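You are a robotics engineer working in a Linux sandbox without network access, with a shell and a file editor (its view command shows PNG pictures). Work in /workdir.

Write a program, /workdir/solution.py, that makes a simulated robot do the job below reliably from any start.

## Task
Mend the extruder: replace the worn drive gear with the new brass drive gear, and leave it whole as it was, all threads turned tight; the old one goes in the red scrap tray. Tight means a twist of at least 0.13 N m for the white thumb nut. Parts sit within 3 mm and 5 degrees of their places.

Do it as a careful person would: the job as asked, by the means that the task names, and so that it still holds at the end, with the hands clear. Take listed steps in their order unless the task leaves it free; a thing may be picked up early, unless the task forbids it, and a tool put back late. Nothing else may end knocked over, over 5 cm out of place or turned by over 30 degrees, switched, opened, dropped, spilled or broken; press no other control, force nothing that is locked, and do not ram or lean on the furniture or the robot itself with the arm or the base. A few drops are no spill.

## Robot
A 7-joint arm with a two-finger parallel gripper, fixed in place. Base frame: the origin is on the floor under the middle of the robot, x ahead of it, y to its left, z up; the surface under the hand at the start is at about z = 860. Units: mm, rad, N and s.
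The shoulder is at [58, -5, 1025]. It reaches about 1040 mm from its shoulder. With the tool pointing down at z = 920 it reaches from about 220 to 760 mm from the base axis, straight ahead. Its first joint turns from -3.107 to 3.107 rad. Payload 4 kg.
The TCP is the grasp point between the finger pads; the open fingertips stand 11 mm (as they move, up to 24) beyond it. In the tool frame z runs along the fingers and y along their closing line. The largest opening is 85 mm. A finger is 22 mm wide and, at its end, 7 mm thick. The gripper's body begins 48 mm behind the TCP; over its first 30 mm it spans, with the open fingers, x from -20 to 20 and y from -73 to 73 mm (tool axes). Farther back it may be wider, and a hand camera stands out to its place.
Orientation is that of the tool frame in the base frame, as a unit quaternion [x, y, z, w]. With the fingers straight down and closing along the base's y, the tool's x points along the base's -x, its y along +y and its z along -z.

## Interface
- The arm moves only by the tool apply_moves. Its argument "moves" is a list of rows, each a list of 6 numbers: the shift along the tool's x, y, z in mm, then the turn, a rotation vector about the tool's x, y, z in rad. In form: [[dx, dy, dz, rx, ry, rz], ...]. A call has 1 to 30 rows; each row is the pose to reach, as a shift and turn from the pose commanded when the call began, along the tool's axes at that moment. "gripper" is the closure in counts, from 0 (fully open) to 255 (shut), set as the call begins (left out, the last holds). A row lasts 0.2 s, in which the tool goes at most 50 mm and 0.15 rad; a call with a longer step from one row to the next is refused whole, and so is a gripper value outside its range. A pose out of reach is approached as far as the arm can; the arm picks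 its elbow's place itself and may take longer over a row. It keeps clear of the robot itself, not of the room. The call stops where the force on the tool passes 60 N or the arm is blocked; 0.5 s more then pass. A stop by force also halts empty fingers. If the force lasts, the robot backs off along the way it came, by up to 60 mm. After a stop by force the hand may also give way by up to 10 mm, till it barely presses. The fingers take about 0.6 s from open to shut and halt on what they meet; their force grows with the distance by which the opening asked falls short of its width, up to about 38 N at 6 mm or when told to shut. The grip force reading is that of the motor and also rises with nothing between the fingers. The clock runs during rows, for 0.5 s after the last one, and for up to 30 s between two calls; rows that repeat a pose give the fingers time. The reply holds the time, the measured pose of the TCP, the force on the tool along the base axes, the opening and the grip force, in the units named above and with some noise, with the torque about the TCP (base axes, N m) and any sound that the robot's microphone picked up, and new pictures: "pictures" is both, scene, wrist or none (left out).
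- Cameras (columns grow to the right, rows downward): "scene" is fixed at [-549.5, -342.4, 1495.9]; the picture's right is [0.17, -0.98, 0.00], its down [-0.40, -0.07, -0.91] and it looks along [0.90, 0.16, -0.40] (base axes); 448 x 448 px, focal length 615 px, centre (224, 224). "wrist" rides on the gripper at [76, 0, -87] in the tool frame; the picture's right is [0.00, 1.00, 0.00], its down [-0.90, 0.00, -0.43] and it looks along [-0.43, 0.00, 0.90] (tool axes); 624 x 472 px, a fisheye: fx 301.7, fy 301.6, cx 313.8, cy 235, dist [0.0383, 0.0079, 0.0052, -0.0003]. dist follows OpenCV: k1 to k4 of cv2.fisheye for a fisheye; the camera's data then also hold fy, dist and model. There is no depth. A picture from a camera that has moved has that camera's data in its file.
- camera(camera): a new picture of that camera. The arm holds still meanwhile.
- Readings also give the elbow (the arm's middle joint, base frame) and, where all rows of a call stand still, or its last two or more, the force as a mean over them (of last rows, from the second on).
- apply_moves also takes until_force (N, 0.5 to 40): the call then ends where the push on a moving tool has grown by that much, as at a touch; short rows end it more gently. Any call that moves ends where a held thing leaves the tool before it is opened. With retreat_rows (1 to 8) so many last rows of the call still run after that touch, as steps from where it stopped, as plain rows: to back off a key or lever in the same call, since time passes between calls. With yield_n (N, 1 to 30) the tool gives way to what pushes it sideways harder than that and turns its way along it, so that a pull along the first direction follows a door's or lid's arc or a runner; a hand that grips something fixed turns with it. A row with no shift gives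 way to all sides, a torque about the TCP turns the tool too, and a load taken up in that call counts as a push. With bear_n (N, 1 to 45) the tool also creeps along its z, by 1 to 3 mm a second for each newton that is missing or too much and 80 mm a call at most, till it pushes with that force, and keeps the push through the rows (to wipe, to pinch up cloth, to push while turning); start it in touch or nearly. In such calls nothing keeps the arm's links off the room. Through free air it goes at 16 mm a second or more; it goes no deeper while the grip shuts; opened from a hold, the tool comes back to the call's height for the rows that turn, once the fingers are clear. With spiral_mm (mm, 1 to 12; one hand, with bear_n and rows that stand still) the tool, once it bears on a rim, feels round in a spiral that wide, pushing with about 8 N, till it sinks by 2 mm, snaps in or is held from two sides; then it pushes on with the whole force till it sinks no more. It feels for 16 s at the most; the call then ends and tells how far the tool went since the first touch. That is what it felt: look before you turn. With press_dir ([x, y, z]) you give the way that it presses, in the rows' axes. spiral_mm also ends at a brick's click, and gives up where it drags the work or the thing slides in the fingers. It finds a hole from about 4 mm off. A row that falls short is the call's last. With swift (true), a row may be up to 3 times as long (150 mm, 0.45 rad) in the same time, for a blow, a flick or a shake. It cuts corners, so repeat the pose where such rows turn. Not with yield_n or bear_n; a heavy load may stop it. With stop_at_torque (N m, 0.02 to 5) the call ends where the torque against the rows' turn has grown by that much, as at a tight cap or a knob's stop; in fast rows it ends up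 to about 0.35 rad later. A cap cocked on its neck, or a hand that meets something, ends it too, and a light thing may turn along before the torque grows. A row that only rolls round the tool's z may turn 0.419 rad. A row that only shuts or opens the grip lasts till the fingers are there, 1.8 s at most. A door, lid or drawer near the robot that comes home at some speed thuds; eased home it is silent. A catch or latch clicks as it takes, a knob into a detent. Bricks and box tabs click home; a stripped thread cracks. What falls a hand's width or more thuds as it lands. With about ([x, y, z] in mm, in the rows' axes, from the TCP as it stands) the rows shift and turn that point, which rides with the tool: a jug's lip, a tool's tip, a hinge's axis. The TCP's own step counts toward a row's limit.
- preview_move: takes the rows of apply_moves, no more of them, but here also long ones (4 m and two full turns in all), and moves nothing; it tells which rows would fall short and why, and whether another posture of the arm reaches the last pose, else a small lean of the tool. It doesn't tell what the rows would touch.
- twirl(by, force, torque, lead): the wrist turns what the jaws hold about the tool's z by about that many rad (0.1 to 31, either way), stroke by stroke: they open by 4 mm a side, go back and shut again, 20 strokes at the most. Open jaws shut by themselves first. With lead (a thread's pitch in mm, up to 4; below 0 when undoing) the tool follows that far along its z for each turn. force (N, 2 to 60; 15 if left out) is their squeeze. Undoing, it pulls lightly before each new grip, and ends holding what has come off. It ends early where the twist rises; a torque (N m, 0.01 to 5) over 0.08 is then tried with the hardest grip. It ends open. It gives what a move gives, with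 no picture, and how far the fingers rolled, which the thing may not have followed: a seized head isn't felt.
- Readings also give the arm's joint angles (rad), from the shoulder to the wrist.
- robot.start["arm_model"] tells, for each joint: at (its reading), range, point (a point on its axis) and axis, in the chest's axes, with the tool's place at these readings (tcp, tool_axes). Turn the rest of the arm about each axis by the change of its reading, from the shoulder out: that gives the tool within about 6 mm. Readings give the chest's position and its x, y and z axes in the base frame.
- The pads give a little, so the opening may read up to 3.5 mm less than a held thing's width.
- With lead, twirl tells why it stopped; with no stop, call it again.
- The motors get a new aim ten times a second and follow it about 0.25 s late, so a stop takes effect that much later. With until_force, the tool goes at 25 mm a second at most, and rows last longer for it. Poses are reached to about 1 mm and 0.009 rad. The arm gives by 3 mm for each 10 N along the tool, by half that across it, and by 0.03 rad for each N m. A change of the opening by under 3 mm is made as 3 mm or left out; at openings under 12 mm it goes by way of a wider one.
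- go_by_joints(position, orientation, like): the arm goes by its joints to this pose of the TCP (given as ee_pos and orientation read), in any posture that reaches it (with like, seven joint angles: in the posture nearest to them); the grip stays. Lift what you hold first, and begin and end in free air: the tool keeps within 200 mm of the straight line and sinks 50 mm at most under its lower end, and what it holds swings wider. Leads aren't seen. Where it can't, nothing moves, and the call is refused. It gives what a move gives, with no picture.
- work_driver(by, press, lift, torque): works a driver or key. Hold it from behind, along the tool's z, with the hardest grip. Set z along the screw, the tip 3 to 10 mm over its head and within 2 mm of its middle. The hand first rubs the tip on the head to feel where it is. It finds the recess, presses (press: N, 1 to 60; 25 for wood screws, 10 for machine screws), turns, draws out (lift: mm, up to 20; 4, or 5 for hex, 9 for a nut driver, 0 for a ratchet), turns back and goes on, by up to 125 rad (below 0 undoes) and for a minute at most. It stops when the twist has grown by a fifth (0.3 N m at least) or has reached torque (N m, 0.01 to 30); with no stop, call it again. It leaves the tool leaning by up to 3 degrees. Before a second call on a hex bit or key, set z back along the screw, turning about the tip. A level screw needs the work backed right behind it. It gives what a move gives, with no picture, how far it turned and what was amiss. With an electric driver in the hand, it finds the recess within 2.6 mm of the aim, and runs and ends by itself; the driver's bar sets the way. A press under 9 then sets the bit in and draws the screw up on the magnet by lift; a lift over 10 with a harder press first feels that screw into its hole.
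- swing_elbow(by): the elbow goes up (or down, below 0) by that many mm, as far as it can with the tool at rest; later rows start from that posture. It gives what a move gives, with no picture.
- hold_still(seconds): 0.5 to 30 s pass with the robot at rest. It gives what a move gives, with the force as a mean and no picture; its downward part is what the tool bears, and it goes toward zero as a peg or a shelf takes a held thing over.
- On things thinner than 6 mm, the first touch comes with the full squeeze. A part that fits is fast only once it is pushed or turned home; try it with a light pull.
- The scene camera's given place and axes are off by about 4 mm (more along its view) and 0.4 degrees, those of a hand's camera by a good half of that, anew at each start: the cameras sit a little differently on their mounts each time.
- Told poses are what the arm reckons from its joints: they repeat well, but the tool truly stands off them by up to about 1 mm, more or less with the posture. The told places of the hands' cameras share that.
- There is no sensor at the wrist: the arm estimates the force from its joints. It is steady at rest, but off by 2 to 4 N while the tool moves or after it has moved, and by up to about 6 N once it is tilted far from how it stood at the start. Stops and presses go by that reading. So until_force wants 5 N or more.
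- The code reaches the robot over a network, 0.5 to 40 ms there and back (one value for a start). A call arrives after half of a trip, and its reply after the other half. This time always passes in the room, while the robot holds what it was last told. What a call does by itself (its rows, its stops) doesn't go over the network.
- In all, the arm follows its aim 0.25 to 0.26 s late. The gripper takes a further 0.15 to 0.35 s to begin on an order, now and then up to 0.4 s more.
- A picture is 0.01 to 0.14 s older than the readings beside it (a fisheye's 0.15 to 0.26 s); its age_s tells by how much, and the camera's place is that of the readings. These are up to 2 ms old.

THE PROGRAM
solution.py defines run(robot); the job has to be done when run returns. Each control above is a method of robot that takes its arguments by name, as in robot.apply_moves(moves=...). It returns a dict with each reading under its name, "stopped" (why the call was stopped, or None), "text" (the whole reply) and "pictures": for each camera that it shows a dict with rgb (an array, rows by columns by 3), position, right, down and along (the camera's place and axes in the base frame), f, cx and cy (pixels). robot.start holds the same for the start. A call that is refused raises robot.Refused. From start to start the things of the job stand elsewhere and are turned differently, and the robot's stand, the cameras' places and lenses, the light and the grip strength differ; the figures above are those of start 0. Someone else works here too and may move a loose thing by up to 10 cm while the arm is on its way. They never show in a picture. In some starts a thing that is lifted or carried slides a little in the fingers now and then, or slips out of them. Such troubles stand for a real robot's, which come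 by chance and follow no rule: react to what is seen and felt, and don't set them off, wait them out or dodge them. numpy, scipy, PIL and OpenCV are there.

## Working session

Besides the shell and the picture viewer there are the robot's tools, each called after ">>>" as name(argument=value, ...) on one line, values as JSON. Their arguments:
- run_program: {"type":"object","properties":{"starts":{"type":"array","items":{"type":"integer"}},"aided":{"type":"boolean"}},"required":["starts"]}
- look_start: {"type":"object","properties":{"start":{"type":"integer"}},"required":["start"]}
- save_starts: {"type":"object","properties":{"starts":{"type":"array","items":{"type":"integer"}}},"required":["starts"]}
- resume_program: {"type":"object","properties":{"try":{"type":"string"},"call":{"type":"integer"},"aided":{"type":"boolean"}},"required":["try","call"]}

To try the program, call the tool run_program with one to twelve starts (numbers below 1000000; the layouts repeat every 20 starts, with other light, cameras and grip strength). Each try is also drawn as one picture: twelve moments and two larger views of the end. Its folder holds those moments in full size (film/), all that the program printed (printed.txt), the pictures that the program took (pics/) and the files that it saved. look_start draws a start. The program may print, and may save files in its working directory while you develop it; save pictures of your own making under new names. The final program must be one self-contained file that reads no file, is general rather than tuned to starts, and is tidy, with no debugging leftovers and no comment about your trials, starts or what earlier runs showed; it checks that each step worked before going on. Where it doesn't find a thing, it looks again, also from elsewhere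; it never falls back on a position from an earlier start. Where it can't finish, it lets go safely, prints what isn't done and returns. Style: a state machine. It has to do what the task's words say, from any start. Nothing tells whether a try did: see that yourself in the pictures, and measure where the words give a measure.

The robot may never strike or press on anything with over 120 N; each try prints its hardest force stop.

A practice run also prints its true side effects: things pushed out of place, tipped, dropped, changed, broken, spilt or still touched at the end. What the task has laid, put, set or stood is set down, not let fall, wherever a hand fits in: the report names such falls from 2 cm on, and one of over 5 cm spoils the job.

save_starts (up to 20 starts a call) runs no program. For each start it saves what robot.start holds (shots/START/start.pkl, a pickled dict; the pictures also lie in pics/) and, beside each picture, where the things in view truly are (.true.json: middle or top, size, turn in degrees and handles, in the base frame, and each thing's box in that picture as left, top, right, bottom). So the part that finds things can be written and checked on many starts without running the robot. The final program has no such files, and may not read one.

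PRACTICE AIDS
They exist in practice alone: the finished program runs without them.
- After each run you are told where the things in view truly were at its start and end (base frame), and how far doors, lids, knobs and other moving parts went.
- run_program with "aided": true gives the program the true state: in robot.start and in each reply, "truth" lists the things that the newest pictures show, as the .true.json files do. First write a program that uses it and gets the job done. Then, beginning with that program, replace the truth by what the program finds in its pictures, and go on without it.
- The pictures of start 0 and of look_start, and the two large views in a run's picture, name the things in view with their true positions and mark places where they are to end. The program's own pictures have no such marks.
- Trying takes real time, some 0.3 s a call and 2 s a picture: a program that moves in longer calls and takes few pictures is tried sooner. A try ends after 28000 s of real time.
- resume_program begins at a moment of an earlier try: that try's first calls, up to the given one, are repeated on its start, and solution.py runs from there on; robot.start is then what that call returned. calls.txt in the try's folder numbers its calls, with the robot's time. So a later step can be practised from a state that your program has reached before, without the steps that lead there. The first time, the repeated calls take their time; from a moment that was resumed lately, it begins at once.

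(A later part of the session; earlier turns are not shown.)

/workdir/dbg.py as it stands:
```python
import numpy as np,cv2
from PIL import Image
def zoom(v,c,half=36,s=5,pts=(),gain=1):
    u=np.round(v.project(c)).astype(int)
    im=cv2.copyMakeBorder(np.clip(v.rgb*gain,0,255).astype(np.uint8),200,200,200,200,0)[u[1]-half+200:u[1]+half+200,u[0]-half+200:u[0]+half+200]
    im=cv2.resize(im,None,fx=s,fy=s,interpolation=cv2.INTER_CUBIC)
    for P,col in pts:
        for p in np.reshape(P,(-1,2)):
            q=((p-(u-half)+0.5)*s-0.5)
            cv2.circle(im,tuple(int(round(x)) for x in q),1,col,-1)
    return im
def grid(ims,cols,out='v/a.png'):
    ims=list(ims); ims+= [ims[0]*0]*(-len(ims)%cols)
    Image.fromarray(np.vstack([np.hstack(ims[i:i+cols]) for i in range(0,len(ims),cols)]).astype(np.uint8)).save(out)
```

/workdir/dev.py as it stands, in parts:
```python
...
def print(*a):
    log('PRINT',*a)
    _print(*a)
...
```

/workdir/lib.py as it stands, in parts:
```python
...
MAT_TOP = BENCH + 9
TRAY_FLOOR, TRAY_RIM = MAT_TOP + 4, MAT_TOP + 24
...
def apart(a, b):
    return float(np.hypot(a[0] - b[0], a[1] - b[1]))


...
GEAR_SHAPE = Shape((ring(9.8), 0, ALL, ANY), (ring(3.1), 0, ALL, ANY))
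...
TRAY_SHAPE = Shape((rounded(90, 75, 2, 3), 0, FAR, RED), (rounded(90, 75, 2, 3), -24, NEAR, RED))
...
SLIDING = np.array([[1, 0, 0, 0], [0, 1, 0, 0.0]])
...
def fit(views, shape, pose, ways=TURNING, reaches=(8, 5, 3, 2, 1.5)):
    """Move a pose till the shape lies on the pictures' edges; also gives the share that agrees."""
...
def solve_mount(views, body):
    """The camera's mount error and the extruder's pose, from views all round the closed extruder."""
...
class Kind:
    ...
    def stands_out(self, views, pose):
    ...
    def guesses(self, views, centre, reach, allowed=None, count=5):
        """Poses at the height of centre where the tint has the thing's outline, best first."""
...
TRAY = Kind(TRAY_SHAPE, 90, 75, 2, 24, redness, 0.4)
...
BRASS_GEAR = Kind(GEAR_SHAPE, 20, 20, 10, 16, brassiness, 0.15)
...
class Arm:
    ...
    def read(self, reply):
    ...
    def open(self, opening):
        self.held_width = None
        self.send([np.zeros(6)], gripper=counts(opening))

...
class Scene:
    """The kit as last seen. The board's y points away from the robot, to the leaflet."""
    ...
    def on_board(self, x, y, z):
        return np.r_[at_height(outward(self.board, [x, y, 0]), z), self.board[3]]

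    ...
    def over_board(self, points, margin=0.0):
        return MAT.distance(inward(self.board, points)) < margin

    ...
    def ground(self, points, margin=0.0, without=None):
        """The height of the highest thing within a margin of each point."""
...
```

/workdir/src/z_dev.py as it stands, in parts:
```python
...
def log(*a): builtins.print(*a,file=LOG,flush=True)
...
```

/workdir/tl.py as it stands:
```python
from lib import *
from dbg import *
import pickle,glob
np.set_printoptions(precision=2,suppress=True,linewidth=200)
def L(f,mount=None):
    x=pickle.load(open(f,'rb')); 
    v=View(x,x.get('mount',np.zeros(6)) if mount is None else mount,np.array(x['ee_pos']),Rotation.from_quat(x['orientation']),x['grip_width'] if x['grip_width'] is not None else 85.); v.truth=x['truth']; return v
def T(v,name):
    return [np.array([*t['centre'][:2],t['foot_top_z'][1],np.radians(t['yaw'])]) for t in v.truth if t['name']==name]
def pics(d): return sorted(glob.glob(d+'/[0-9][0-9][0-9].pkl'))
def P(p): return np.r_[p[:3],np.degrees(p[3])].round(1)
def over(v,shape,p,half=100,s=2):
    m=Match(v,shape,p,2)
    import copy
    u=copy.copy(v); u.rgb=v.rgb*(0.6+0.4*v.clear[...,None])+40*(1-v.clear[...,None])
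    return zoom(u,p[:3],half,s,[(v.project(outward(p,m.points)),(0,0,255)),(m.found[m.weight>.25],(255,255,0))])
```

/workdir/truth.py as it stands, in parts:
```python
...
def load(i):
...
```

>>> run_program(starts=[1,4,20,23,26,32,35,38], aided=true)

```text
start 1: the program ran to its end; ended at 1199 s after 377 calls; force stops 0; side effects: none; picture: runs/016_start1/film.png
truly, at the start (base frame, mm): extruder body middle [461.0, -266.0, 914.0], turned -145.0 degrees; brass drive gear middle [376.0, -315.0, 877.0], turned -135.0 degrees; idler bearing middle [455.0, -280.0, 931.0], turned -145.0 degrees; extruder cover middle [466.0, -273.0, 945.0], turned -145.0 degrees; white thumb nut middle [495.0, -252.0, 955.0], turned -145.0 degrees; white thumb nut middle [436.0, -293.0, 955.0], turned -145.0 degrees; worn drive gear middle [474.0, -267.0, 931.0], turned -145.0 degrees; red scrap tray top [327.0, -408.0, 873.0], turned -135.0 degrees; extruder kit board middle [478.0, -255.0, 868.0], turned -135.0 degrees; extruder leaflet middle [612.0, -399.0, 980.0], turned -135.0 degrees; potentiometer middle [835.0, -97.0, 873.0], turned -35.0 degrees
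truly, at the end (base frame, mm): extruder body middle [461.0, -266.0, 914.0], turned -145.0 degrees; brass drive gear middle [473.0, -267.0, 931.0], turned -145.0 degrees; idler bearing middle [455.0, -279.0, 931.0], turned -145.0 degrees; extruder cover middle [466.0, -273.0, 945.0], turned -145.0 degrees; white thumb nut middle [495.0, -252.0, 955.0], turned -175.0 degrees; white thumb nut middle [436.0, -293.0, 955.0], turned -161.0 degrees; worn drive gear middle [327.0, -407.0, 881.0], turned -134.0 degrees; red scrap tray top [327.0, -407.0, 873.0], turned -135.0 degrees; extruder kit board middle [478.0, -255.0, 868.0], turned -135.0 degrees; extruder leaflet middle [612.0, -399.0, 980.0], turned -135.0 degrees; scrap tray middle [327.0, -407.0, 881.0], turned -135.0 degrees; motor test stand flywheel middle [819.0, -239.0, 920.0], turned to -0.0 degrees (shut 0.0, open 360.0); motor test stand middle [827.0, -247.0, 897.0], turned -135.0 degrees; relay board middle [393.0, -640.0, 865.0], turned -135.0 degrees
truly, parts that move: motor test stand flywheel turns from 0 (shut) to 360 (open) degrees: -0 at the start, -0 to -0 on the way, -0 at the end
CALIBRATE, kit: the tray or the brass gear isn't to be seen
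CALIBRATE, kit: the tray or the brass gear isn't to be seen
first thumb nut: tight at 0.21 N m
second thumb nut: tight at 0.36 N m
The extruder is mended.

start 4: the program ran to its end; ended at 1063 s after 297 calls; force stops 0; side effects: none; picture: runs/016_start4/film.png
truly, at the start (base frame, mm): extruder body middle [640.0, -252.0, 914.0], turned -143.0 degrees; brass drive gear middle [455.0, -373.0, 877.0], turned -137.0 degrees; idler bearing middle [634.0, -266.0, 931.0], turned -143.0 degrees; extruder cover middle [644.0, -258.0, 945.0], turned -143.0 degrees; white thumb nut middle [673.0, -237.0, 955.0], turned -143.0 degrees; white thumb nut middle [615.0, -280.0, 955.0], turned -143.0 degrees; worn drive gear middle [652.0, -252.0, 931.0], turned -143.0 degrees; red scrap tray top [403.0, -463.0, 873.0], turned -137.0 degrees; scrap tray middle [403.0, -463.0, 881.0], turned -137.0 degrees; extruder kit board middle [559.0, -315.0, 868.0], turned -137.0 degrees
truly, at the end (base frame, mm): extruder body middle [639.0, -252.0, 914.0], turned -142.0 degrees; brass drive gear middle [652.0, -252.0, 931.0], turned -141.0 degrees; idler bearing middle [634.0, -266.0, 931.0], turned -142.0 degrees; extruder cover middle [643.0, -258.0, 945.0], turned -142.0 degrees; white thumb nut middle [672.0, -236.0, 955.0], turned -168.0 degrees; white thumb nut middle [615.0, -280.0, 955.0], turned -167.0 degrees; worn drive gear middle [404.0, -463.0, 881.0], turned -136.0 degrees; red scrap tray top [403.0, -463.0, 873.0], turned -137.0 degrees; extruder kit board middle [559.0, -315.0, 868.0], turned -137.0 degrees; extruder leaflet middle [691.0, -478.0, 980.0], turned -135.0 degrees; motor test stand flywheel middle [890.0, -310.0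, 920.0], turned to -0.0 degrees (shut 0.0, open 360.0); potentiometer middle [846.0, -135.0, 873.0], turned -49.0 degrees; motor test stand middle [898.0, -318.0, 897.0], turned -135.0 degrees; scrap tray middle [403.0, -463.0, 881.0], turned -137.0 degrees; test lead middle [932.0, -413.0, 880.0]; test lead middle [953.0, -393.0, 880.0]
truly, parts that move: motor test stand flywheel turns from 0 (shut) to 360 (open) degrees: -0 at the start, -0 to -0 on the way, -0 at the end; cell tester test button slides from 0 (shut) to 2 (open) mm: -0 at the start, -0 to -0 on the way, -0 at the end
first thumb nut: tight at 0.22 N m
second thumb nut: tight at 0.27 N m
The extruder is mended.

start 20: the program ran to its end; ended at 1089 s after 319 calls; force stops 0; side effects: none; picture: runs/016_start20/film.png
truly, at the start (base frame, mm): extruder body middle [607.0, -134.0, 914.0], turned -125.0 degrees; brass drive gear middle [438.0, -268.0, 877.0], turned -135.0 degrees; idler bearing middle [607.0, -148.0, 931.0], turned -125.0 degrees; extruder cover middle [614.0, -138.0, 945.0], turned -125.0 degrees; white thumb nut middle [634.0, -108.0, 955.0], turned -125.0 degrees; white thumb nut middle [593.0, -168.0, 955.0], turned -125.0 degrees; worn drive gear middle [619.0, -130.0, 931.0], turned -125.0 degrees; red scrap tray top [388.0, -360.0, 873.0], turned -135.0 degrees; scrap tray middle [388.0, -360.0, 881.0], turned -135.0 degrees; extruder kit board middle [541.0, -209.0, 868.0], turned -135.0 degrees; amplifier board middle [523.0, -509.0, 865.0], turned -135.0 degrees; relay board middle [463.0, -569.0, 865.0], turned -135.0 degrees; terminal block middle [389.0, -622.0, 867.0], turned 25.0 degrees; extruder leaflet middle [691.0, -337.0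, 980.0], turned -135.0 degrees
truly, at the end (base frame, mm): extruder body middle [608.0, -134.0, 914.0], turned -124.0 degrees; brass drive gear middle [620.0, -130.0, 931.0], turned -63.0 degrees; idler bearing middle [607.0, -148.0, 931.0], turned -124.0 degrees; extruder cover middle [614.0, -138.0, 945.0], turned -123.0 degrees; white thumb nut middle [634.0, -108.0, 955.0], turned -153.0 degrees; white thumb nut middle [594.0, -168.0, 955.0], turned -151.0 degrees; worn drive gear middle [387.0, -360.0, 881.0], turned -136.0 degrees; red scrap tray top [388.0, -360.0, 873.0], turned -135.0 degrees; extruder kit board middle [541.0, -209.0, 868.0], turned -135.0 degrees; extruder leaflet middle [691.0, -337.0, 980.0], turned -135.0 degrees; motor test stand flywheel middle [890.0, -168.0, 920.0], turned to -0.0 degrees (shut 0.0, open 360.0); motor test stand middle [898.0, -176.0, 897.0], turned -135.0 degrees; scrap tray middle [388.0, -360.0, 881.0], turned -135.0 degrees; potentiometer middle [868.0, 57.0, 873.0], turned -35.0 degrees; test lead middle [932.0, -272.0, 880.0]; test lead middle [953.0, -251.0, 880.0]
truly, parts that move: motor test stand flywheel turns from 0 (shut) to 360 (open) degrees: -0 at the start, -0 to -0 on the way, -0 at the end; cell tester test button slides from 0 (shut) to 2 (open) mm: -0 at the start, -0 to -0 on the way, -0 at the end
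first thumb nut: tight at 0.23 N m
second thumb nut: tight at 0.22 N m
The extruder is mended.

start 23: the program ran to its end; ended at 1234 s after 393 calls; force stops 0; side effects: none; picture: runs/016_start23/film.png
truly, at the start (base frame, mm): extruder body middle [506.0, -239.0, 914.0], turned -125.0 degrees; brass drive gear middle [366.0, -324.0, 877.0], turned -137.0 degrees; idler bearing middle [505.0, -253.0, 931.0], turned -125.0 degrees; extruder cover middle [512.0, -243.0, 945.0], turned -125.0 degrees; white thumb nut middle [533.0, -214.0, 955.0], turned -125.0 degrees; white thumb nut middle [491.0, -272.0, 955.0], turned -125.0 degrees; worn drive gear middle [518.0, -235.0, 931.0], turned -125.0 degrees; red scrap tray top [314.0, -414.0, 873.0], turned -137.0 degrees; scrap tray middle [314.0, -414.0, 881.0], turned -137.0 degrees; extruder kit board middle [470.0, -266.0, 868.0], turned -137.0 degrees
truly, at the end (base frame, mm): extruder body middle [507.0, -238.0, 914.0], turned -125.0 degrees; brass drive gear middle [519.0, -235.0, 931.0], turned -125.0 degrees; idler bearing middle [506.0, -253.0, 931.0], turned -125.0 degrees; extruder cover middle [513.0, -243.0, 945.0], turned -125.0 degrees; white thumb nut middle [534.0, -213.0, 955.0], turned -148.0 degrees; white thumb nut middle [493.0, -272.0, 955.0], turned -150.0 degrees; worn drive gear middle [314.0, -415.0, 881.0], turned -136.0 degrees; red scrap tray top [314.0, -414.0, 873.0], turned -137.0 degrees; extruder kit board middle [470.0, -266.0, 868.0], turned -137.0 degrees; extruder leaflet middle [620.0, -408.0, 980.0], turned -135.0 degrees; scrap tray middle [314.0, -414.0, 881.0], turned -137.0 degrees; motor test stand flywheel middle [819.0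, -239.0, 920.0], turned to -0.0 degrees (shut 0.0, open 360.0); potentiometer middle [747.0, -40.0, 873.0], turned -13.0 degrees; motor test stand middle [827.0, -247.0, 897.0], turned -135.0 degrees; test lead middle [861.0, -343.0, 880.0]; test lead middle [883.0, -322.0, 880.0]
truly, parts that move: motor test stand flywheel turns from 0 (shut) to 360 (open) degrees: -0 at the start, -0 to -0 on the way, -0 at the end
CALIBRATE, kit: the tray or the brass gear isn't to be seen
CALIBRATE, kit: the tray or the brass gear isn't to be seen
CALIBRATE, kit: the tray or the brass gear isn't to be seen
first thumb nut: tight at 0.34 N m
second thumb nut: tight at 0.29 N m
The extruder is mended.

start 26: the program ran to its end; ended at 1203 s after 389 calls; force stops 0; side effects: none; picture: runs/016_start26/film.png
truly, at the start (base frame, mm): extruder body middle [549.0, -147.0, 914.0], turned -137.0 degrees; brass drive gear middle [418.0, -207.0, 877.0], turned -135.0 degrees; idler bearing middle [545.0, -161.0, 931.0], turned -137.0 degrees; extruder cover middle [554.0, -152.0, 945.0], turned -137.0 degrees; white thumb nut middle [580.0, -127.0, 955.0], turned -137.0 degrees; white thumb nut middle [528.0, -177.0, 955.0], turned -137.0 degrees; worn drive gear middle [562.0, -145.0, 931.0], turned -137.0 degrees; red scrap tray top [369.0, -299.0, 873.0], turned -135.0 degrees; extruder kit board middle [521.0, -146.0, 868.0], turned -135.0 degrees; scrap tray middle [369.0, -299.0, 881.0], turned -135.0 degrees; extruder leaflet middle [655.0, -301.0, 980.0], turned -135.0 degrees
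truly, at the end (base frame, mm): extruder body middle [549.0, -147.0, 914.0], turned -136.0 degrees; brass drive gear middle [561.0, -146.0, 931.0], turned -136.0 degrees; idler bearing middle [545.0, -161.0, 931.0], turned -136.0 degrees; extruder cover middle [555.0, -152.0, 945.0], turned -136.0 degrees; white thumb nut middle [580.0, -127.0, 955.0], turned -162.0 degrees; white thumb nut middle [528.0, -177.0, 955.0], turned -161.0 degrees; worn drive gear middle [370.0, -299.0, 881.0], turned -136.0 degrees; red scrap tray top [369.0, -299.0, 873.0], turned -135.0 degrees; extruder kit board middle [521.0, -146.0, 868.0], turned -135.0 degrees; extruder leaflet middle [655.0, -301.0, 980.0], turned -135.0 degrees; scrap tray middle [369.0, -299.0, 881.0], turned -135.0 degrees; motor test stand flywheel middle [854.0, -133.0, 920.0], turned to -0.0 degrees (shut 0.0, open 360.0); potentiometer middle [820.0, -24.0, 873.0], turned -17.0 degrees; motor test stand middle [863.0, -141.0, 897.0], turned -135.0 degrees; amplifier board middle [488.0, -474.0, 865.0], turned -135.0 degrees; test lead middle [896.0, -236.0, 880.0]
truly, parts that move: motor test stand flywheel turns from 0 (shut) to 360 (open) degrees: -0 at the start, -0 to -0 on the way, -0 at the end; cell tester test button slides from 0 (shut) to 2 (open) mm: -0 at the start, -0 to -0 on the way, -0 at the end
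CALIBRATE, kit: the tray or the brass gear isn't to be seen
CALIBRATE, kit: the tray or the brass gear isn't to be seen
PUT_ON, brass gear: it slipped out of the fingers
first thumb nut: tight at 0.26 N m
second thumb nut: tight at 0.22 N m
The extruder is mended.

start 32: the program ran to its end; ended at 880 s after 359 calls; force stops 0; side effects: none; picture: runs/016_start32/film.png
truly, at the start (base frame, mm): extruder body middle [456.0, -102.0, 914.0], turned -143.0 degrees; brass drive gear middle [354.0, -193.0, 877.0], turned -136.0 degrees; idler bearing middle [451.0, -116.0, 931.0], turned -143.0 degrees; extruder cover middle [461.0, -108.0, 945.0], turned -143.0 degrees; white thumb nut middle [490.0, -87.0, 955.0], turned -143.0 degrees; white thumb nut middle [432.0, -130.0, 955.0], turned -143.0 degrees; worn drive gear middle [469.0, -102.0, 931.0], turned -143.0 degrees; red scrap tray top [303.0, -283.0, 873.0], turned -136.0 degrees; extruder kit board middle [458.0, -135.0, 868.0], turned -136.0 degrees
truly, at the end (base frame, mm): extruder body middle [456.0, -103.0, 914.0], turned -143.0 degrees; brass drive gear middle [354.0, -193.0, 877.0], turned -136.0 degrees; idler bearing middle [451.0, -116.0, 931.0], turned -143.0 degrees; extruder cover middle [586.0, 24.0, 873.0], turned -137.0 degrees; white thumb nut middle [521.0, -47.0, 875.0], turned -140.0 degrees; white thumb nut middle [419.0, -199.0, 875.0], turned -144.0 degrees; worn drive gear middle [595.0, -88.0, 879.0], turned -120.0 degrees; extruder kit board middle [458.0, -135.0, 868.0], turned -136.0 degrees; potentiometer middle [758.0, 24.0, 873.0], turned -20.0 degrees; motor test stand flywheel middle [784.0, -133.0, 920.0], turned to -0.0 degrees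 (shut 0.0, open 360.0); motor test stand middle [792.0, -141.0, 897.0], turned -135.0 degrees; extruder leaflet middle [585.0, -301.0, 980.0], turned -135.0 degrees; cross screwdriver middle [820.0, 170.0, 875.0], turned -20.0 degrees; test lead middle [826.0, -236.0, 880.0]; test lead middle [847.0, -216.0, 880.0]; cell tester middle [933.0, 29.0, 877.0], turned -135.0 degrees
truly, parts that move: motor test stand flywheel turns from 0 (shut) to 360 (open) degrees: -0 at the start, -0 to -0 on the way, -0 at the end; cell tester test button slides from 0 (shut) to 2 (open) mm: -0 at the start, -0 to -0 on the way, -0 at the end; cell tester spring contact slides from 0 (shut) to 4 (open) mm: -0 at the start, -0 to -0 on the way, -0 at the end; bench supply volts dial turns from 0 (shut) to 180 (open) degrees: 0 at the start, 0 to 0 on the way, 0 at the end
CALIBRATE, kit: the tray or the brass gear isn't to be seen
SCRAP, worn gear: something is in the way under it
PARK, worn gear: something is in the way under it
SCRAP, worn gear: it slipped out of the fingers
SEARCH, worn gear: it isn't to be seen
SEARCH, worn gear: it isn't to be seen
Not done: the worn gear isn't in the scrap tray.
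Not done: the brass gear isn't on the shaft.
Not done: the cover isn't back on.
Not done: the first thumb nut isn't back on and tight.
Not done: the second thumb nut isn't back on and tight.
Gave up before the job was done.

start 35: the program ran to its end; ended at 1152 s after 356 calls; force stops 0; side effects: none; picture: runs/016_start35/film.png
truly, at the start (base frame, mm): extruder body middle [556.0, -140.0, 914.0], turned -143.0 degrees; brass drive gear middle [400.0, -287.0, 877.0], turned -136.0 degrees; idler bearing middle [551.0, -154.0, 931.0], turned -143.0 degrees; extruder cover middle [561.0, -146.0, 945.0], turned -143.0 degrees; white thumb nut middle [589.0, -124.0, 955.0], turned -143.0 degrees; white thumb nut middle [532.0, -168.0, 955.0], turned -143.0 degrees; worn drive gear middle [569.0, -140.0, 931.0], turned -143.0 degrees; red scrap tray top [349.0, -378.0, 873.0], turned -136.0 degrees; scrap tray middle [349.0, -378.0, 881.0], turned -136.0 degrees; extruder kit board middle [504.0, -229.0, 868.0], turned -136.0 degrees
truly, at the end (base frame, mm): extruder body middle [556.0, -141.0, 914.0], turned -143.0 degrees; brass drive gear middle [568.0, -141.0, 931.0], turned -83.0 degrees; idler bearing middle [550.0, -154.0, 931.0], turned -143.0 degrees; extruder cover middle [561.0, -147.0, 945.0], turned -143.0 degrees; white thumb nut middle [589.0, -125.0, 955.0], turned -174.0 degrees; white thumb nut middle [532.0, -169.0, 955.0], turned -160.0 degrees; worn drive gear middle [350.0, -378.0, 881.0], turned -136.0 degrees; red scrap tray top [349.0, -378.0, 873.0], turned -136.0 degrees; extruder kit board middle [504.0, -229.0, 868.0], turned -136.0 degrees; extruder leaflet middle [655.0, -372.0, 980.0],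 turned -135.0 degrees; potentiometer middle [809.0, -87.0, 873.0], turned -45.0 degrees; motor test stand flywheel middle [854.0, -203.0, 920.0], turned to -0.0 degrees (shut 0.0, open 360.0); motor test stand middle [863.0, -212.0, 897.0], turned -135.0 degrees; scrap tray middle [349.0, -378.0, 881.0], turned -136.0 degrees; test lead middle [896.0, -307.0, 880.0]; test lead middle [918.0, -286.0, 880.0]
truly, parts that move: motor test stand flywheel turns from 0 (shut) to 360 (open) degrees: -0 at the start, -0 to -0 on the way, -0 at the end; cell tester test button slides from 0 (shut) to 2 (open) mm: -0 at the start, -0 to -0 on the way, -0 at the end
CALIBRATE, kit: the tray or the brass gear isn't to be seen
first thumb nut: tight at 0.30 N m
second thumb nut: tight at 0.19 N m
The extruder is mended.

start 38: the program ran to its end; ended at 294 s after 186 calls; force stops 0; side effects: none; picture: runs/016_start38/film.png
truly, at the start (base frame, mm): extruder body middle [516.0, -110.0, 914.0], turned -136.0 degrees; brass drive gear middle [369.0, -257.0, 877.0], turned -135.0 degrees; idler bearing middle [512.0, -124.0, 931.0], turned -136.0 degrees; extruder cover middle [521.0, -116.0, 945.0], turned -136.0 degrees; white thumb nut middle [547.0, -91.0, 955.0], turned -136.0 degrees; white thumb nut middle [495.0, -141.0, 955.0], turned -136.0 degrees; worn drive gear middle [529.0, -109.0, 931.0], turned -136.0 degrees; red scrap tray top [320.0, -350.0, 873.0], turned -135.0 degrees; scrap tray middle [320.0, -350.0, 881.0], turned -135.0 degrees; extruder kit board middle [471.0, -196.0, 868.0], turned -135.0 degrees; extruder leaflet middle [585.0, -372.0, 980.0], turned -135.0 degrees
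truly, at the end (base frame, mm): extruder body middle [516.0, -110.0, 914.0], turned -136.0 degrees; brass drive gear middle [369.0, -257.0, 877.0], turned -135.0 degrees; idler bearing middle [512.0, -124.0, 931.0], turned -136.0 degrees; extruder cover middle [521.0, -116.0, 945.0], turned -136.0 degrees; white thumb nut middle [547.0, -91.0, 955.0], turned -136.0 degrees; white thumb nut middle [495.0, -141.0, 955.0], turned -136.0 degrees; worn drive gear middle [529.0, -109.0, 931.0], turned -136.0 degrees; red scrap tray top [320.0, -350.0, 873.0], turned -135.0 degrees; extruder kit board middle [471.0, -196.0, 868.0], turned -135.0 degrees; extruder leaflet middle [585.0, -372.0, 980.0], turned -135.0 degrees; motor test stand flywheel middle [784.0, -203.0, 920.0], turned to -0.0 degrees (shut 0.0, open 360.0); potentiometer middle [770.0, -28.0, 873.0], turned -36.0 degrees; motor test stand middle [792.0, -212.0, 897.0], turned -135.0 degrees; scrap tray middle [320.0, -350.0, 881.0], turned -135.0 degrees; cross screwdriver middle [820.0, 99.0, 875.0], turned -20.0 degrees; cell tester middle [933.0, -42.0, 877.0], turned -135.0 degrees
truly, parts that move: motor test stand flywheel turns from 0 (shut) to 360 (open) degrees: -0 at the start, -0 to -0 on the way, -0 at the end; cell tester test button slides from 0 (shut) to 2 (open) mm: -0 at the start, -0 to -0 on the way, -0 at the end
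CALIBRATE, kit: the tray or the brass gear isn't to be seen
CALIBRATE, kit: the tray or the brass gear isn't to be seen
CALIBRATE, kit: the extruder doesn't look as it should
CALIBRATE, kit: the extruder doesn't look as it should
CALIBRATE, kit: the extruder doesn't look as it should
CALIBRATE, kit: the extruder doesn't look as it should
Not done: the worn gear isn't in the scrap tray.
Not done: the brass gear isn't on the shaft.
Not done: the cover isn't back on.
Not done: the first thumb nut isn't back on and tight.
Not done: the second thumb nut isn't back on and tight.
Gave up before the job was done.
```

```bash
cd /workdir; cat > t10.py <<'E'
from tl import *
import sys,re
for d in sys.argv[1:]:
    f=pics(d); 
    txt=open(d+'/log.txt').read()
    for k in range(0,len(f)-10,10):
        if k>20: break
        vs=[L(x) for x in f[k:k+10]]
        mount=pickle.load(open(f[k+10],'rb'))['mount']
        V=[L(x,mount) for x in f[k:k+4]]
        tr=lambda n:[t for v in vs for t in T(v,n)]
        sc=Scene(); sc.board=tr('extruder kit board')[0]; sc.board[2]=869; sc.body=tr('extruder cover')[0]; sc.body[2]=923
        views=V[1:]
        g=TRAY.guesses(views,sc.on_board(0,0,TRAY_RIM),390,lambda p: sc.over_board(p,45))
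        p,q=fit(views,TRAY_SHAPE,g[0]); 
        g=BRASS_GEAR.guesses(views,sc.on_board(0,0,885),320,lambda p: sc.over_board(p,45)&(sc.ground(p)==MAT_TOP))
        p2,q2=fit(views,GEAR_SHAPE,g[0],SLIDING)
        print(d[-7:],k,mount[:3],'tray',round(apart(p,tr('scrap tray')[0]),1),round(q,2),TRAY.stands_out(views,p),'gear',round(apart(g[0],tr('brass drive gear')[0]),1),round(apart(p2,tr('brass drive gear')[0]),1),round(q2,2),BRASS_GEAR.stands_out(views,p2),[round(fit([v],GEAR_SHAPE,g[0],SLIDING)[1],2) for v in views])
        if txt.count("CALIBRATE, kit")*10<=k: break
E
python3 t10.py runs/016_start{1,23,26,32,35,38}; grep -E "fit|STATE|PRINT" runs/016_start38/log.txt | cut -c1-150 | head -40
```

```text
_start1 0 [-0.38  0.61 -0.95] tray 1.2 0.94 True gear 0.0 0.5 0.97 True [1.0, 0.99, 0.84]
_start1 10 [-0.04  0.83 -0.96] tray 1.2 0.95 True gear 0.0 6.2 0.46 True [0.31, 0.47, 0.52]
_start1 20 [-0.29  1.01 -1.01] tray 0.8 0.91 True gear 0.0 0.2 0.93 True [0.3, 0.94, 0.6]
start23 0 [ 0.42  1.52 -2.57] tray 1.6 0.58 True gear 3.2 9.1 0.39 True [0.3, 0.99, 0.99]
start23 10 [-0.12  1.26 -2.52] tray 0.2 0.82 True gear 1.1 8.3 0.37 True [0.27, 0.36, 1.0]
start23 20 [-0.2   1.44 -2.58] tray 0.6 0.86 True gear 2.2 8.7 0.38 True [0.28, 0.42, 1.0]
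start26 0 [ 1.26 -0.42 -1.14] tray 1.3 0.92 True gear 1.1 0.8 0.93 True [0.35, 0.95, 0.86]
start26 10 [ 0.99 -0.29 -1.21] tray 3.5 0.64 True gear 0.7 2.1 0.54 True [1.0, 0.35, 0.89]
start26 20 [ 1.28 -0.02 -1.24] tray 1.3 0.99 True gear 1.1 6.9 0.43 True [1.0, 0.56, 0.86]
start32 0 [0.93 0.76 3.69] tray 1.1 0.95 True gear 0.7 7.3 0.37 True [1.0, 0.98, 0.93]
start32 10 [0.22 1.08 3.64] tray 1.9 0.69 True gear 0.7 7.8 0.38 True [0.4, 0.99, 0.43]
start35 0 [0.73 0.54 0.84] tray 1.4 0.89 True gear 1.1 7.2 0.48 True [0.32, 0.98, 0.49]
start35 10 [ 0.39 -0.13  1.  ] tray 1.3 0.98 True gear 1.1 0.3 0.96 True [0.38, 1.0, 0.94]
start38 0 [ 1.5  -0.98  0.4 ] tray 0.7 0.91 True gear 0.5 0.3 0.98 True [0.99, 0.36, 0.96]
start38 10 [ 8.82 -0.03  0.53] tray 17.0 0.11 True gear 290.1 285.4 0.26 True [0.0, 0.0, 0.26]
start38 20 [ 8.82 -0.03  0.53] tray 17.1 0.51 True gear 291.0 292.8 0.32 True [0.0, 0.0, 0.32]
STATE SURVEY  t 0.0 call 0 grasp None pose  body None
   fit survey [ 460.9 -200.8  869.   226. ] -> [ 467.9 -195.1  869.   225.3] 0.93
STATE CALIBRATE  t 22.3 call 12 grasp None pose  body [ 518.9 -115.2  923.   221.4]
   fit calibrate [ 518.9 -115.2  923.   221.4] -> [ 518.9 -114.   923.   223.7] 0.85
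   fit calibrate [ 467.9 -199.1  869.   226. ] -> [ 471.1 -196.3  869.   225.5] 0.95
   fit best [ 471.1 -196.3  893.   225.5] -> [ 473.3 -194.5  893.   223.6] 0.06
   fit best [ 321.1 -350.1  893.    47.7] -> [ 319.3 -350.2  893.    45.5] 0.91
   fit best [ 471.1 -196.3  885.   225.5] -> [ 476.  -194.8  885.   225.5] 0.08
   fit best [ 369.1 -256.3  885.     0. ] -> [ 369.8 -250.4  885.     0. ] 0.36
   fit best [601.6 -79.3 885.    0. ] -> [596.4 -80.9 885.    0. ] 0.29
   fit best [672.1 -61.3 885.    0. ] -> [673.8 -59.2 885.    0. ] 0.3
   fit best [ 628.6 -106.3  885.     0. ] -> [ 629.1 -103.9  885.     0. ] 0.35
   fit best [640.6 -37.3 885.    0. ] -> [640.9 -36.4 885.    0. ] 0.38
   fit best [ 471.1 -196.3  876.   225.5] -> [ 475.1 -195.1  876.   225.5] 0.11
   fit best [ 481.6 -334.3  876.     0. ] -> [ 480.4 -332.1  876.     0. ] 0.19
   fit best [ 567.1 -232.3  876.     0. ] -> [ 563.7 -230.5  876.     0. ] 0.35
   fit best [ 370.6 -431.8  876.     0. ] -> [ 367.3 -421.9  876.     0. ] 0.35
   fit best [ 358.6 -445.3  876.     0. ] -> [ 359.9 -439.   876.     0. ] 0.39
   fit best [ 450.1 -367.3  876.     0. ] -> [ 446.1 -366.1  876.     0. ] 0.23
   fit best [ 471.1 -196.3  889.   225.5] -> [ 475.  -192.5  889.   225.5] 0.06
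   fit best [ 471.1 -196.3  897.   225.5] -> [ 474.7 -192.9  897.   225.5] 0.06
   fit best [523.6 -76.3 897.    0. ] -> [521.  -74.3 897.    0. ] 0.3
   fit best [ 471.1 -196.3  939.   225.5] -> [ 471.3 -194.3  939.   225.5] 0.0
   fit best [537.1 -76.3 939.    0. ] -> [544.5 -76.  939.    0. ] 0.45
   fit best [ 471.1 -196.3  965.   225.5] -> [ 469.5 -199.7  965.   225.5] 0.0
   fit best [546.1 -74.8 965.    0. ] -> [548.8 -80.  965.    0. ] 0.46
PRINT CALIBRATE, kit: the tray or the brass gear isn't to be seen
STATE RECOVER  t 43.8 call 30 grasp None pose  body [ 521.2 -115.3  923.   223.8]
STATE SURVEY  t 43.8 call 30 grasp None pose  body [ 521.2 -115.3  923.   223.8]
   fit survey [ 465.4 -200.3  869.   226. ] -> [ 471.2 -196.4  869.   225.5] 0.92
STATE CALIBRATE  t 72.5 call 43 grasp None pose  body [ 520.5 -116.5  923.   221.4]
   fit calibrate [ 520.5 -116.5  923.   221.4] -> [ 521.4 -115.4  923.   223.5] 0.84
   fit calibrate [ 467.2 -196.4  869.   221.8] -> [ 470.4 -197.   869.   221.1] 0.23
   fit best [ 470.4 -197.   893.   221.1] -> [ 465.6 -186.4  893.   219.2] 0.05
   fit best [ 309.1 -339.5  893.   179. ] -> [ 306.3 -341.4  893.   180.8] 0.1
   fit best [ 470.4 -197.   885.   221.1] -> [ 466.6 -183.3  885.   221.1] 0.12
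   fit best [600.9 -83.  885.    0. ] -> [596.3 -84.4 885.    0. ] 0.26
   fit best [ 626.4 -113.   885.     0. ] -> [ 625.5 -111.6  885.     0. ] 0.45
   fit best [674.4 -72.5 885.    0. ] -> [675.6 -69.6 885.    0. ] 0.26
   fit best [647.4 -44.  885.    0. ] -> [646.5 -42.5 885.    0. ] 0.36
```

```bash
cd /workdir && awk '/STATE LIFT_OFF worn/,/STATE SEARCH/' runs/016_start32/log.txt | sed 's/ q37 [-0-9.]* [-0-9.]*//; s/ypr//; s/Tz [-0-9.]*//' | grep -v "hold " | cut -c1-210 | head -90
```

```text
STATE LIFT_OFF worn gear t 605.0 call 137 grasp [  0.1  -0.  -15.6  -0. ] pose None body [ 461.8 -108.2  923.   217.3]
#138 mv {n:4,end:[0.0,0.0,-80.2,0.0,0.0,0.0]} | t 606.6 p [586.7, 25.8, 1002.4]  [-136.1    0.1    0. ] F [1.0, -0.3, 1.0]  w 43.9 0.0 
#139 mv {gripper:117,n:6,end:[-202.8,7.62,0.03,0.0,-0.0,0.11]} | t 608.3 p [446.0, -120.7, 1001.9]  [-142.3    0.1    0.3] F [2.7, 0.7, -0.6]  w 46.8 0.0 
#141 picture
   fit locate_extruder [ 461.8 -108.2  923.   217.3] -> [ 461.3 -108.4  923.   217.3] 0.95
#142 mv {gripper:155,n:1,end:[29.24,-0.42,-0.58,0.0,-0.0,0.01]} | t 610.6 p [468.9, -102.8, 1002.2]  [-142.9   -0.3   -0.2] F [0.0, -1.2, -0.6]  w 32.8 0.1 
#143 mv {n:2,end:[0.73,0.03,35.2,-0.0,0.01,-0.0]} | t 611.5 p [468.8, -102.1, 967.2]  [-142.9   -0.     0.1] F [0.7, 0.1, -0.8]  w 33.3 0.0 
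#144 mv {n:1,end:[0.12,0.31,0.12,0.0,0.0,-0.0]} | t 612.2 p [469.8, -102.5, 967.2]  [-142.9    0.1    0.1] F [0.5, -0.5, -0.4]  w 32.8 0.0 
#145 mv {n:1,end:[-0.21,-0.24,0.12,0.0,-0.0,-0.0]} | t 612.9 p [469.7, -102.4, 967.2]  [-142.4    0.1    0.1] F [0.4, -0.5, -0.4]  w 32.8 0.1 
#146 mv {until_force:6.0,n:10,end:[-0.02,-0.04,16.7,0.0,0.0,0.0]} | t 615.4 p [469.7, -101.9, 950.4]  [-142.4    0.1    0.1] F [0.5, -0.9, 0.6]  w 32.8 0.0 
#147 mv {gripper:255,n:1,end:[0.0,0.0,0.0,0.0,0.0,0.0]} | t 616.5 p [469.7, -101.9, 950.3]  [-142.4    0.1    0.1] F [0.54, -0.97, 0.46]  w 19.5 27.0 
#148 mv {until_force:8.0,n:13,end:[0.03,0.06,-22.2,0.0,0.0,0.0]} | t 619.6 p [469.6, -102.3, 973.0]  [-142.4    0.1    0.1] F [0.4, 0.0, -1.3]  w 19.5 0.1 
STATE SCRAP worn gear t 619.6 call 148 grasp [  0.6   0.  -11.3  -0.2] pose None body [ 461.3 -108.4  923.   217.3]
#149 mv {n:1,end:[0.03,0.06,-24.5,0.0,0.0,0.0]} | t 620.3 p [469.3, -102.5, 997.1]  [-142.4    0.1    0.1] F [1.1, -0.9, 0.1]  w 19.5 26.6 
#150 mv {n:3,end:[-85.7,15.5,-0.47,0.0,-0.0,-0.04]} | t 621.5 p [410.4, -166.9, 997.3]  [-140.5    0.2   -0.5] F [1.4, -1.1, -1.3]  w 19.5 27.2 
#151 mv {n:2,end:[-0.23,0.65,68.8,-0.01,-0.0,0.0]} | t 622.5 p [410.9, -167.4, 928.7]  [-140.5   -0.     0.4] F [1.8, -0.8, 0.3]  w 19.5 26.8 
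#152 mv {n:5,end:[-157.17,22.42,0.36,0.01,0.0,-0.08]} | t 624.0 p [304.0, -285.3, 928.3]  [-136.1    0.1   -0.2] F [1.0, -1.0, -0.4]  w 19.5 26.9 
#153 mv {n:1,end:[0.39,-0.58,-24.7,-0.0,-0.0,0.0]} | t 624.7 p [304.7, -283.9, 953.4]  [-136.1    0.     0. ] F [0.9, -0.1, -0.1]  w 19.5 26.6 
#155 picture
   fit best [ 303.9 -284.7  893.   223.8] -> [ 303.1 -284.   893.   224.4] 1.0
   fit best [ 303.9 -284.7  893.    47.7] -> [ 303.1 -284.   893.    44.4] 1.0
#156 mv {n:1,end:[-1.26,-0.75,29.7,-0.0,-0.0,-0.01]} | t 626.5 p [303.5, -283.9, 923.1]  [-135.6   -0.4    0.3] F [1.4, -1.0, -0.7]  w 19.5 26.4 
#157 mv {until_force:6.0,n:15,end:[0.18,-0.16,26.8,0.0,0.0,0.0]} | t 629.3 p [303.1, -284.7, 908.1]  [-135.6   -0.3    0.2] F [1.1, 0.4, 1.6]  w 19.5 26.9 stopped in row 11: the force on the tool changed by as 
#158 mv {until_force:6.0,n:7,end:[0.07,-0.05,11.8,0.0,0.0,0.0]} | t 630.5 p [303.1, -284.8, 907.7]  [-135.6   -0.3    0.2] F [1.3, -0.9, 1.3]  w 19.5 26.9 stopped in row 3: the force on the tool changed by as m
PRINT SCRAP, worn gear: something is in the way under it
STATE RECOVER worn gear t 630.5 call 158 grasp [  0.6   0.  -11.3  -0.2] pose None body [ 461.3 -108.4  923.   217.3]
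STATE PARK worn gear t 630.5 call 158 grasp [  0.6   0.  -11.3  -0.2] pose None body [ 461.3 -108.4  923.   217.3]
#159 mv {n:1,end:[-0.12,0.08,-20.8,0.0,0.0,0.0]} | t 631.9 p [303.0, -284.4, 928.7]  [-135.5   -0.2    0.2] F [1.7, -0.1, -0.4]  w 19.5 27.0 
#160 mv {n:5,end:[155.22,22.86,-0.25,0.0,0.0,0.0]} | t 633.4 p [429.5, -191.9, 928.7]  [-135.5   -0.2    0.2] F [0.7, -0.5, 0.0]  w 19.5 27.1 
#161 mv {n:3,end:[-0.23,0.2,-68.8,0.0,0.0,0.0]} | t 634.5 p [429.5, -191.9, 997.8]  [-135.5   -0.     0.1] F [0.9, -1.1, -0.2]  w 19.5 26.8 
#162 mv {n:5,end:[155.6,22.62,0.22,0.0,0.0,0.01]} | t 636.0 p [556.5, -99.7, 996.5]  [-136.1   -0.2   -0.1] F [-0.5, 0.2, 0.1]  w 19.5 26.9 
#163 mv {n:2,end:[0.25,0.1,68.0,-0.0,0.0,-0.0]} | t 636.9 p [557.0, -99.0, 929.1]  [-136.    0.    0.] F [1.6, -0.5, -0.6]  w 19.5 26.6 
#164 mv {n:1,end:[7.33,0.53,0.6,0.0,0.0,-0.0]} | t 637.6 p [561.8, -94.1, 929.2]  [-135.5    0.     0. ] F [1.2, -0.2, 0.0]  w 19.5 26.5 
#165 mv {until_force:6.0,n:21,end:[0.0,0.0,36.9,0.0,0.0,0.0]} | t 641.7 p [562.3, -94.4, 903.4]  [-135.6    0.     0. ] F [0.3, -1.5, 1.1]  w 19.5 26.5 stopped in row 18: the force on the tool changed by as muc
#166 mv {until_force:6.0,n:7,end:[0.0,0.0,11.1,0.0,0.0,0.0]} | t 642.9 p [562.2, -94.4, 903.4]  [-135.6    0.     0. ] F [0.2, -1.5, 1.1]  w 19.5 27.1 stopped in row 4: the force on the tool changed by as much 
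PRINT PARK, worn gear: something is in the way under it
STATE RECOVER worn gear t 642.9 call 166 grasp [  0.6   0.  -11.3  -0.2] pose None body [ 461.3 -108.4  923.   217.3]
STATE PARK worn gear t 642.9 call 166 grasp [  0.6   0.  -11.3  -0.2] pose None body [ 461.3 -108.4  923.   217.3]
#167 mv {n:2,end:[0.0,0.0,-25.1,0.0,0.0,0.0]} | t 644.5 p [562.0, -93.9, 928.5]  [-135.6    0.1    0. ] F [1.3, -1.4, -1.9]  w 19.5 27.0 
#168 mv {n:1,end:[22.81,0.49,0.04,0.0,-0.0,0.0]} | t 645.2 p [578.5, -79.9, 928.0]  [-136.2    0.     0. ] F [0.2, -0.6, -0.5]  w 19.5 27.1 
#169 mv {until_force:6.0,n:20,end:[0.0,0.0,35.7,0.0,0.0,0.0]} | t 648.9 p [579.5, -79.0, 903.5]  [-136.1    0.1   -0.1] F [0.9, -0.8, 1.1]  w 19.5 26.6 stopped in row 16: the force on the tool changed by as muc
#170 mv {until_force:6.0,n:7,end:[-0.03,0.01,11.2,0.0,0.0,0.0]} | t 650.3 p [579.3, -78.9, 903.3]  [-136.1    0.1    0. ] F [0.2, -0.6, 1.3]  w 19.5 27.1 stopped in row 4: the force on the tool changed by as mu
#171 mv {gripper:164,n:1,end:[0.0,0.0,0.0,0.0,0.0,0.0]} | t 651.4 p [579.3, -78.9, 903.3]  [-136.1    0.1    0. ] F [0.48, -0.6, 0.79]  w 30.7 0.1 
#172 mv {n:2,end:[0.05,0.02,-26.7,0.0,0.0,0.0]} | t 652.3 p [578.9, -78.7, 930.2]  [-136.1    0.2    0.1] F [1.3, 0.0, -0.2]  w 30.7 0.0 
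#174 picture
   fit best [ 578.8  -79.3  885.  -136.3] -> [ 579.1  -79.8  885.  -136.3] 0.86
   fit best [581.8 -77.8 885.    0. ] -> [579.1 -79.8 885.    0. ] 0.86
   fit best [553.3 -91.3 885.    0. ] -> [552.1 -89.1 885.    0. ] 0.27
STATE CHOOSE worn gear t 653.3 call 174 grasp [  0.6   0.  -11.3  -0.2] pose [ 579.1  -79.8  885.  -136.3] body [ 461.3 -108.4  923.   217.3]
STATE PICK_UP worn gear t 653.3 call 174 grasp [  0.6   0.  -11.3  -0.2] pose [ 579.1  -79.8  885.  -136.3] body [ 461.3 -108.4  923.   217.3]
#175 mv {n:1,end:[-0.88,1.0,12.7,0.0,-0.0,-0.01]} | t 654.1 p [578.8, -80.2, 916.8]  [-135.6    0.1   -0.1] F [0.7, -1.1, 0.5]  w 30.7 0.1 
#177 picture
   fit best [ 579.1  -79.8  885.  -136.3] -> [ 578.9  -79.9  885.  -136.3] 0.81
   fit best [ 538.6 -103.8  885.     0. ] -> [ 538.2 -105.6  885.     0. ] 0.23
   fit best [580.6 -78.3 885.    0. ] -> [578.9 -79.9 885.    0. ] 0.8
   fit best [607.6 -55.8 885.    0. ] -> [607.4 -54.6 885.    0. ] 0.09
   fit best [568.6 -82.8 885.    0. ] -> [566.4 -81.  885.    0. ] 0.15
   fit best [537.1 -45.3 885.    0. ] -> [536.2 -46.3 885.    0. ] 0.42
#178 mv {n:1,end:[0.51,-0.32,4.2,0.0,-0.0,0.0]} | t 655.9 p [579.1, -79.4, 913.4]  [-135.6    0.1    0. ] F [1.2, -0.6, 0.3]  w 30.7 0.0 
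#179 mv {n:1,end:[-0.28,0.15,0.24,0.0,-0.0,0.0]} | t 656.6 p [578.8, -80.6, 912.9]  [-136.1    0.1    0. ] F [1.1, -0.4, 0.0]  w 30.7 0.0 
#180 mv {n:1,end:[0.35,-0.24,-0.06,0.0,-0.0,-0.0]} | t 657.3 p [579.4, -79.1, 913.0]  [-135.7   -0.1   -0.3] F [1.6, 0.1, -0.5]  w 30.7 0.1 
#181 mv {n:1,end:[-0.53,0.16,0.0,-0.0,0.0,0.0]} | t 658.0 p [579.5, -80.1, 913.1]  [-135.8   -0.    -0.3] F [0.7, 0.5, 0.1]  w 30.7 0.0 
#182 mv {until_force:6.0,n:10,end:[0.01,0.07,16.6,0.0,0.0,0.0]} | t 660.5 p [578.8, -80.9, 896.2]  [-135.8   -0.1   -0.1] F [-0.1, -0.1, 0.9]  w 30.7 0.1 
#183 mv {gripper:255,n:1,end:[0.0,0.0,0.0,0.0,0.0,0.0]} | t 661.6 p [578.8, -80.8, 896.3]  [-135.8   -0.1   -0.1] F [-0.11, 0.06, 0.85]  w 19.5 26.5 
#185 picture
   fit best [ 579.3  -80.3  885.  -136.3] -> [ 579.2  -80.4  885.  -136.3] 0.85
STATE SCRAP worn gear t 662.6 call 185 grasp [ -0.5  -0.  -11.3  -0.5] pose None body [ 461.3 -108.4  923.   217.3]
#186 mv {n:2,end:[-0.04,-0.08,-32.2,0.0,0.0,0.0]} | t 663.8 p [579.0, -79.8, 928.8]  [-135.8   -0.1   -0.1] F [0.8, -0.8, 0.0]  w 0.0 22.1 stopped in row 2: the held thing left the tool; the commanded pose is n
PRINT SCRAP, worn gear: it slipped out of the fingers
STATE RECOVER worn gear t 663.8 call 186 grasp [ -0.5  -0.  -11.3  -0.5] pose None body [ 461.3 -108.4  923.   217.3]
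#187 mv {gripper:155,n:1,end:[0.0,0.0,0.0,0.0,0.0,0.0]} | t 665.1 p [579.0, -79.8, 928.7]  [-135.8   -0.1   -0.1] F [0.79, -0.89, 0.08]  w 32.8 0.0 
#188 mv {n:3,end:[-0.08,-0.19,-73.3,0.0,0.0,0.0]} | t 666.2 p [578.7, -79.8, 1002.1]  [-135.8   -0.    -0.3] F [0.8, -0.8, -1.2]  w 32.8 0.0 
STATE CHOOSE worn gear t 666.2 call 188 grasp [ -0.5  -0.  -11.3  -0.5] pose None body [ 461.3 -108.4  923.   217.3]
STATE SEARCH first thumb nut t 666.2 call 188 grasp [ -0.5  -0.  -11.3  -0.5] pose None body [ 461.3 -108.4  923.   217.3]
```

```bash
cd /workdir && cat > t11.py <<'E'
from tl import *
import sys,re,time
def cals(d):
    txt=open(d+'/log.txt').read().split('\n'); cur=None; out=[]
    for l in txt:
        if l.startswith('STATE'):
            cur=None
            if 'STATE CALIBRATE' in l: cur=dict(f=[],body=None); out.append(cur)
        elif cur is not None:
            m=re.match(r'#(\d+) picture',l)
            if m: cur['f'].append(d+'/%03d.pkl'%int(m[1]))
            m=re.match(r'   fit calibrate .*-> \[(.*)\]',l)
            if m and cur['body'] is None:
                b=np.array(m[1].split(),float); b[3]=np.radians(b[3]); cur['body']=b
    return out
if __name__=='__main__':
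  for d in sys.argv[1:]:
    for c in cals(d)[:4]:
        V=[L(f) for f in c['f']]; t=time.time()
        m,b,q=solve_mount(V,c['body']); tr=T(V[1],'extruder cover')[0]
        print(d[-7:],m[:3],m[3:]*1000,(P(b)-P(tr))[:2],round(q,2),round(time.time()-t,1))
E
python3 t11.py runs/016_start*
```

```text
_start1 [-0.38  0.61 -0.95] [ 1.88 -0.01  0.49] [-0.7  0.2] 0.75 0.4
_start1 [-0.03  0.83 -0.96] [0.12 2.21 1.23] [-0.7  0.2] 0.73 0.4
_start1 [-0.28  1.   -1.01] [-0.48  0.32  1.01] [-0.6  0.2] 0.74 0.4
start20 [ 0.58  0.11 -5.89] [  4.49 -12.63   0.17] [-0.6 -1.1] 0.75 0.4
start23 [ 0.42  1.51 -2.57] [  1.83   0.09 -10.71] [0.4 0.9] 0.71 0.5
start23 [-0.11  1.26 -2.52] [ 4.12 -2.75 -1.01] [0.4 0.8] 0.71 0.4
start23 [-0.21  1.45 -2.58] [ 2.4  -3.35 -1.69] [0.4 0.9] 0.71 0.4
start23 [ 0.24  1.23 -2.58] [ 3.57 -0.27  1.77] [0.4 0.9] 0.69 0.4
start26 [ 1.26 -0.42 -1.15] [0.36 0.23 1.43] [ 0.2 -1. ] 0.74 0.3
start26 [ 0.98 -0.29 -1.22] [ 0.08 -1.25 17.42] [ 0.2 -1.1] 0.74 0.4
start26 [ 1.28 -0.02 -1.25] [-1.61  0.51 -0.11] [ 0.3 -1.1] 0.74 0.4
start32 [0.93 0.76 3.69] [ 0.03  3.42 -0.16] [ 0.6 -0.4] 0.74 0.4
start32 [0.22 1.08 3.65] [-1.3  -0.39 12.67] [ 0.7 -0.5] 0.74 0.5
start35 [0.73 0.54 0.85] [ 1.14 -0.52 -4.59] [-0.5 -0.2] 0.74 0.5
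start35 [ 0.4  -0.13  1.01] [ 4.73 -2.77 -0.1 ] [-0.4 -0.1] 0.74 0.4
start38 [ 1.5  -0.98  0.4 ] [-0.2  -4.17  0.96] [0.2 0.7] 0.75 0.5
start38 [ 8.84 -0.03  0.54] [ -2.86  37.62 -82.  ] [0.3 0.7] 0.76 0.7
start38 [ 2.   -0.83  0.06] [-1.57 -0.96  1.11] [ 3.5 -3.2] 0.54 1.0
start38 [5.32 2.95 1.63] [-10.29  29.94  -0.01] [ 6.3 -2.3] 0.22 1.0
_start4 [ 0.14 -2.61 -0.08] [0.58 3.02 0.33] [0.5 0. ] 0.75 0.5
```

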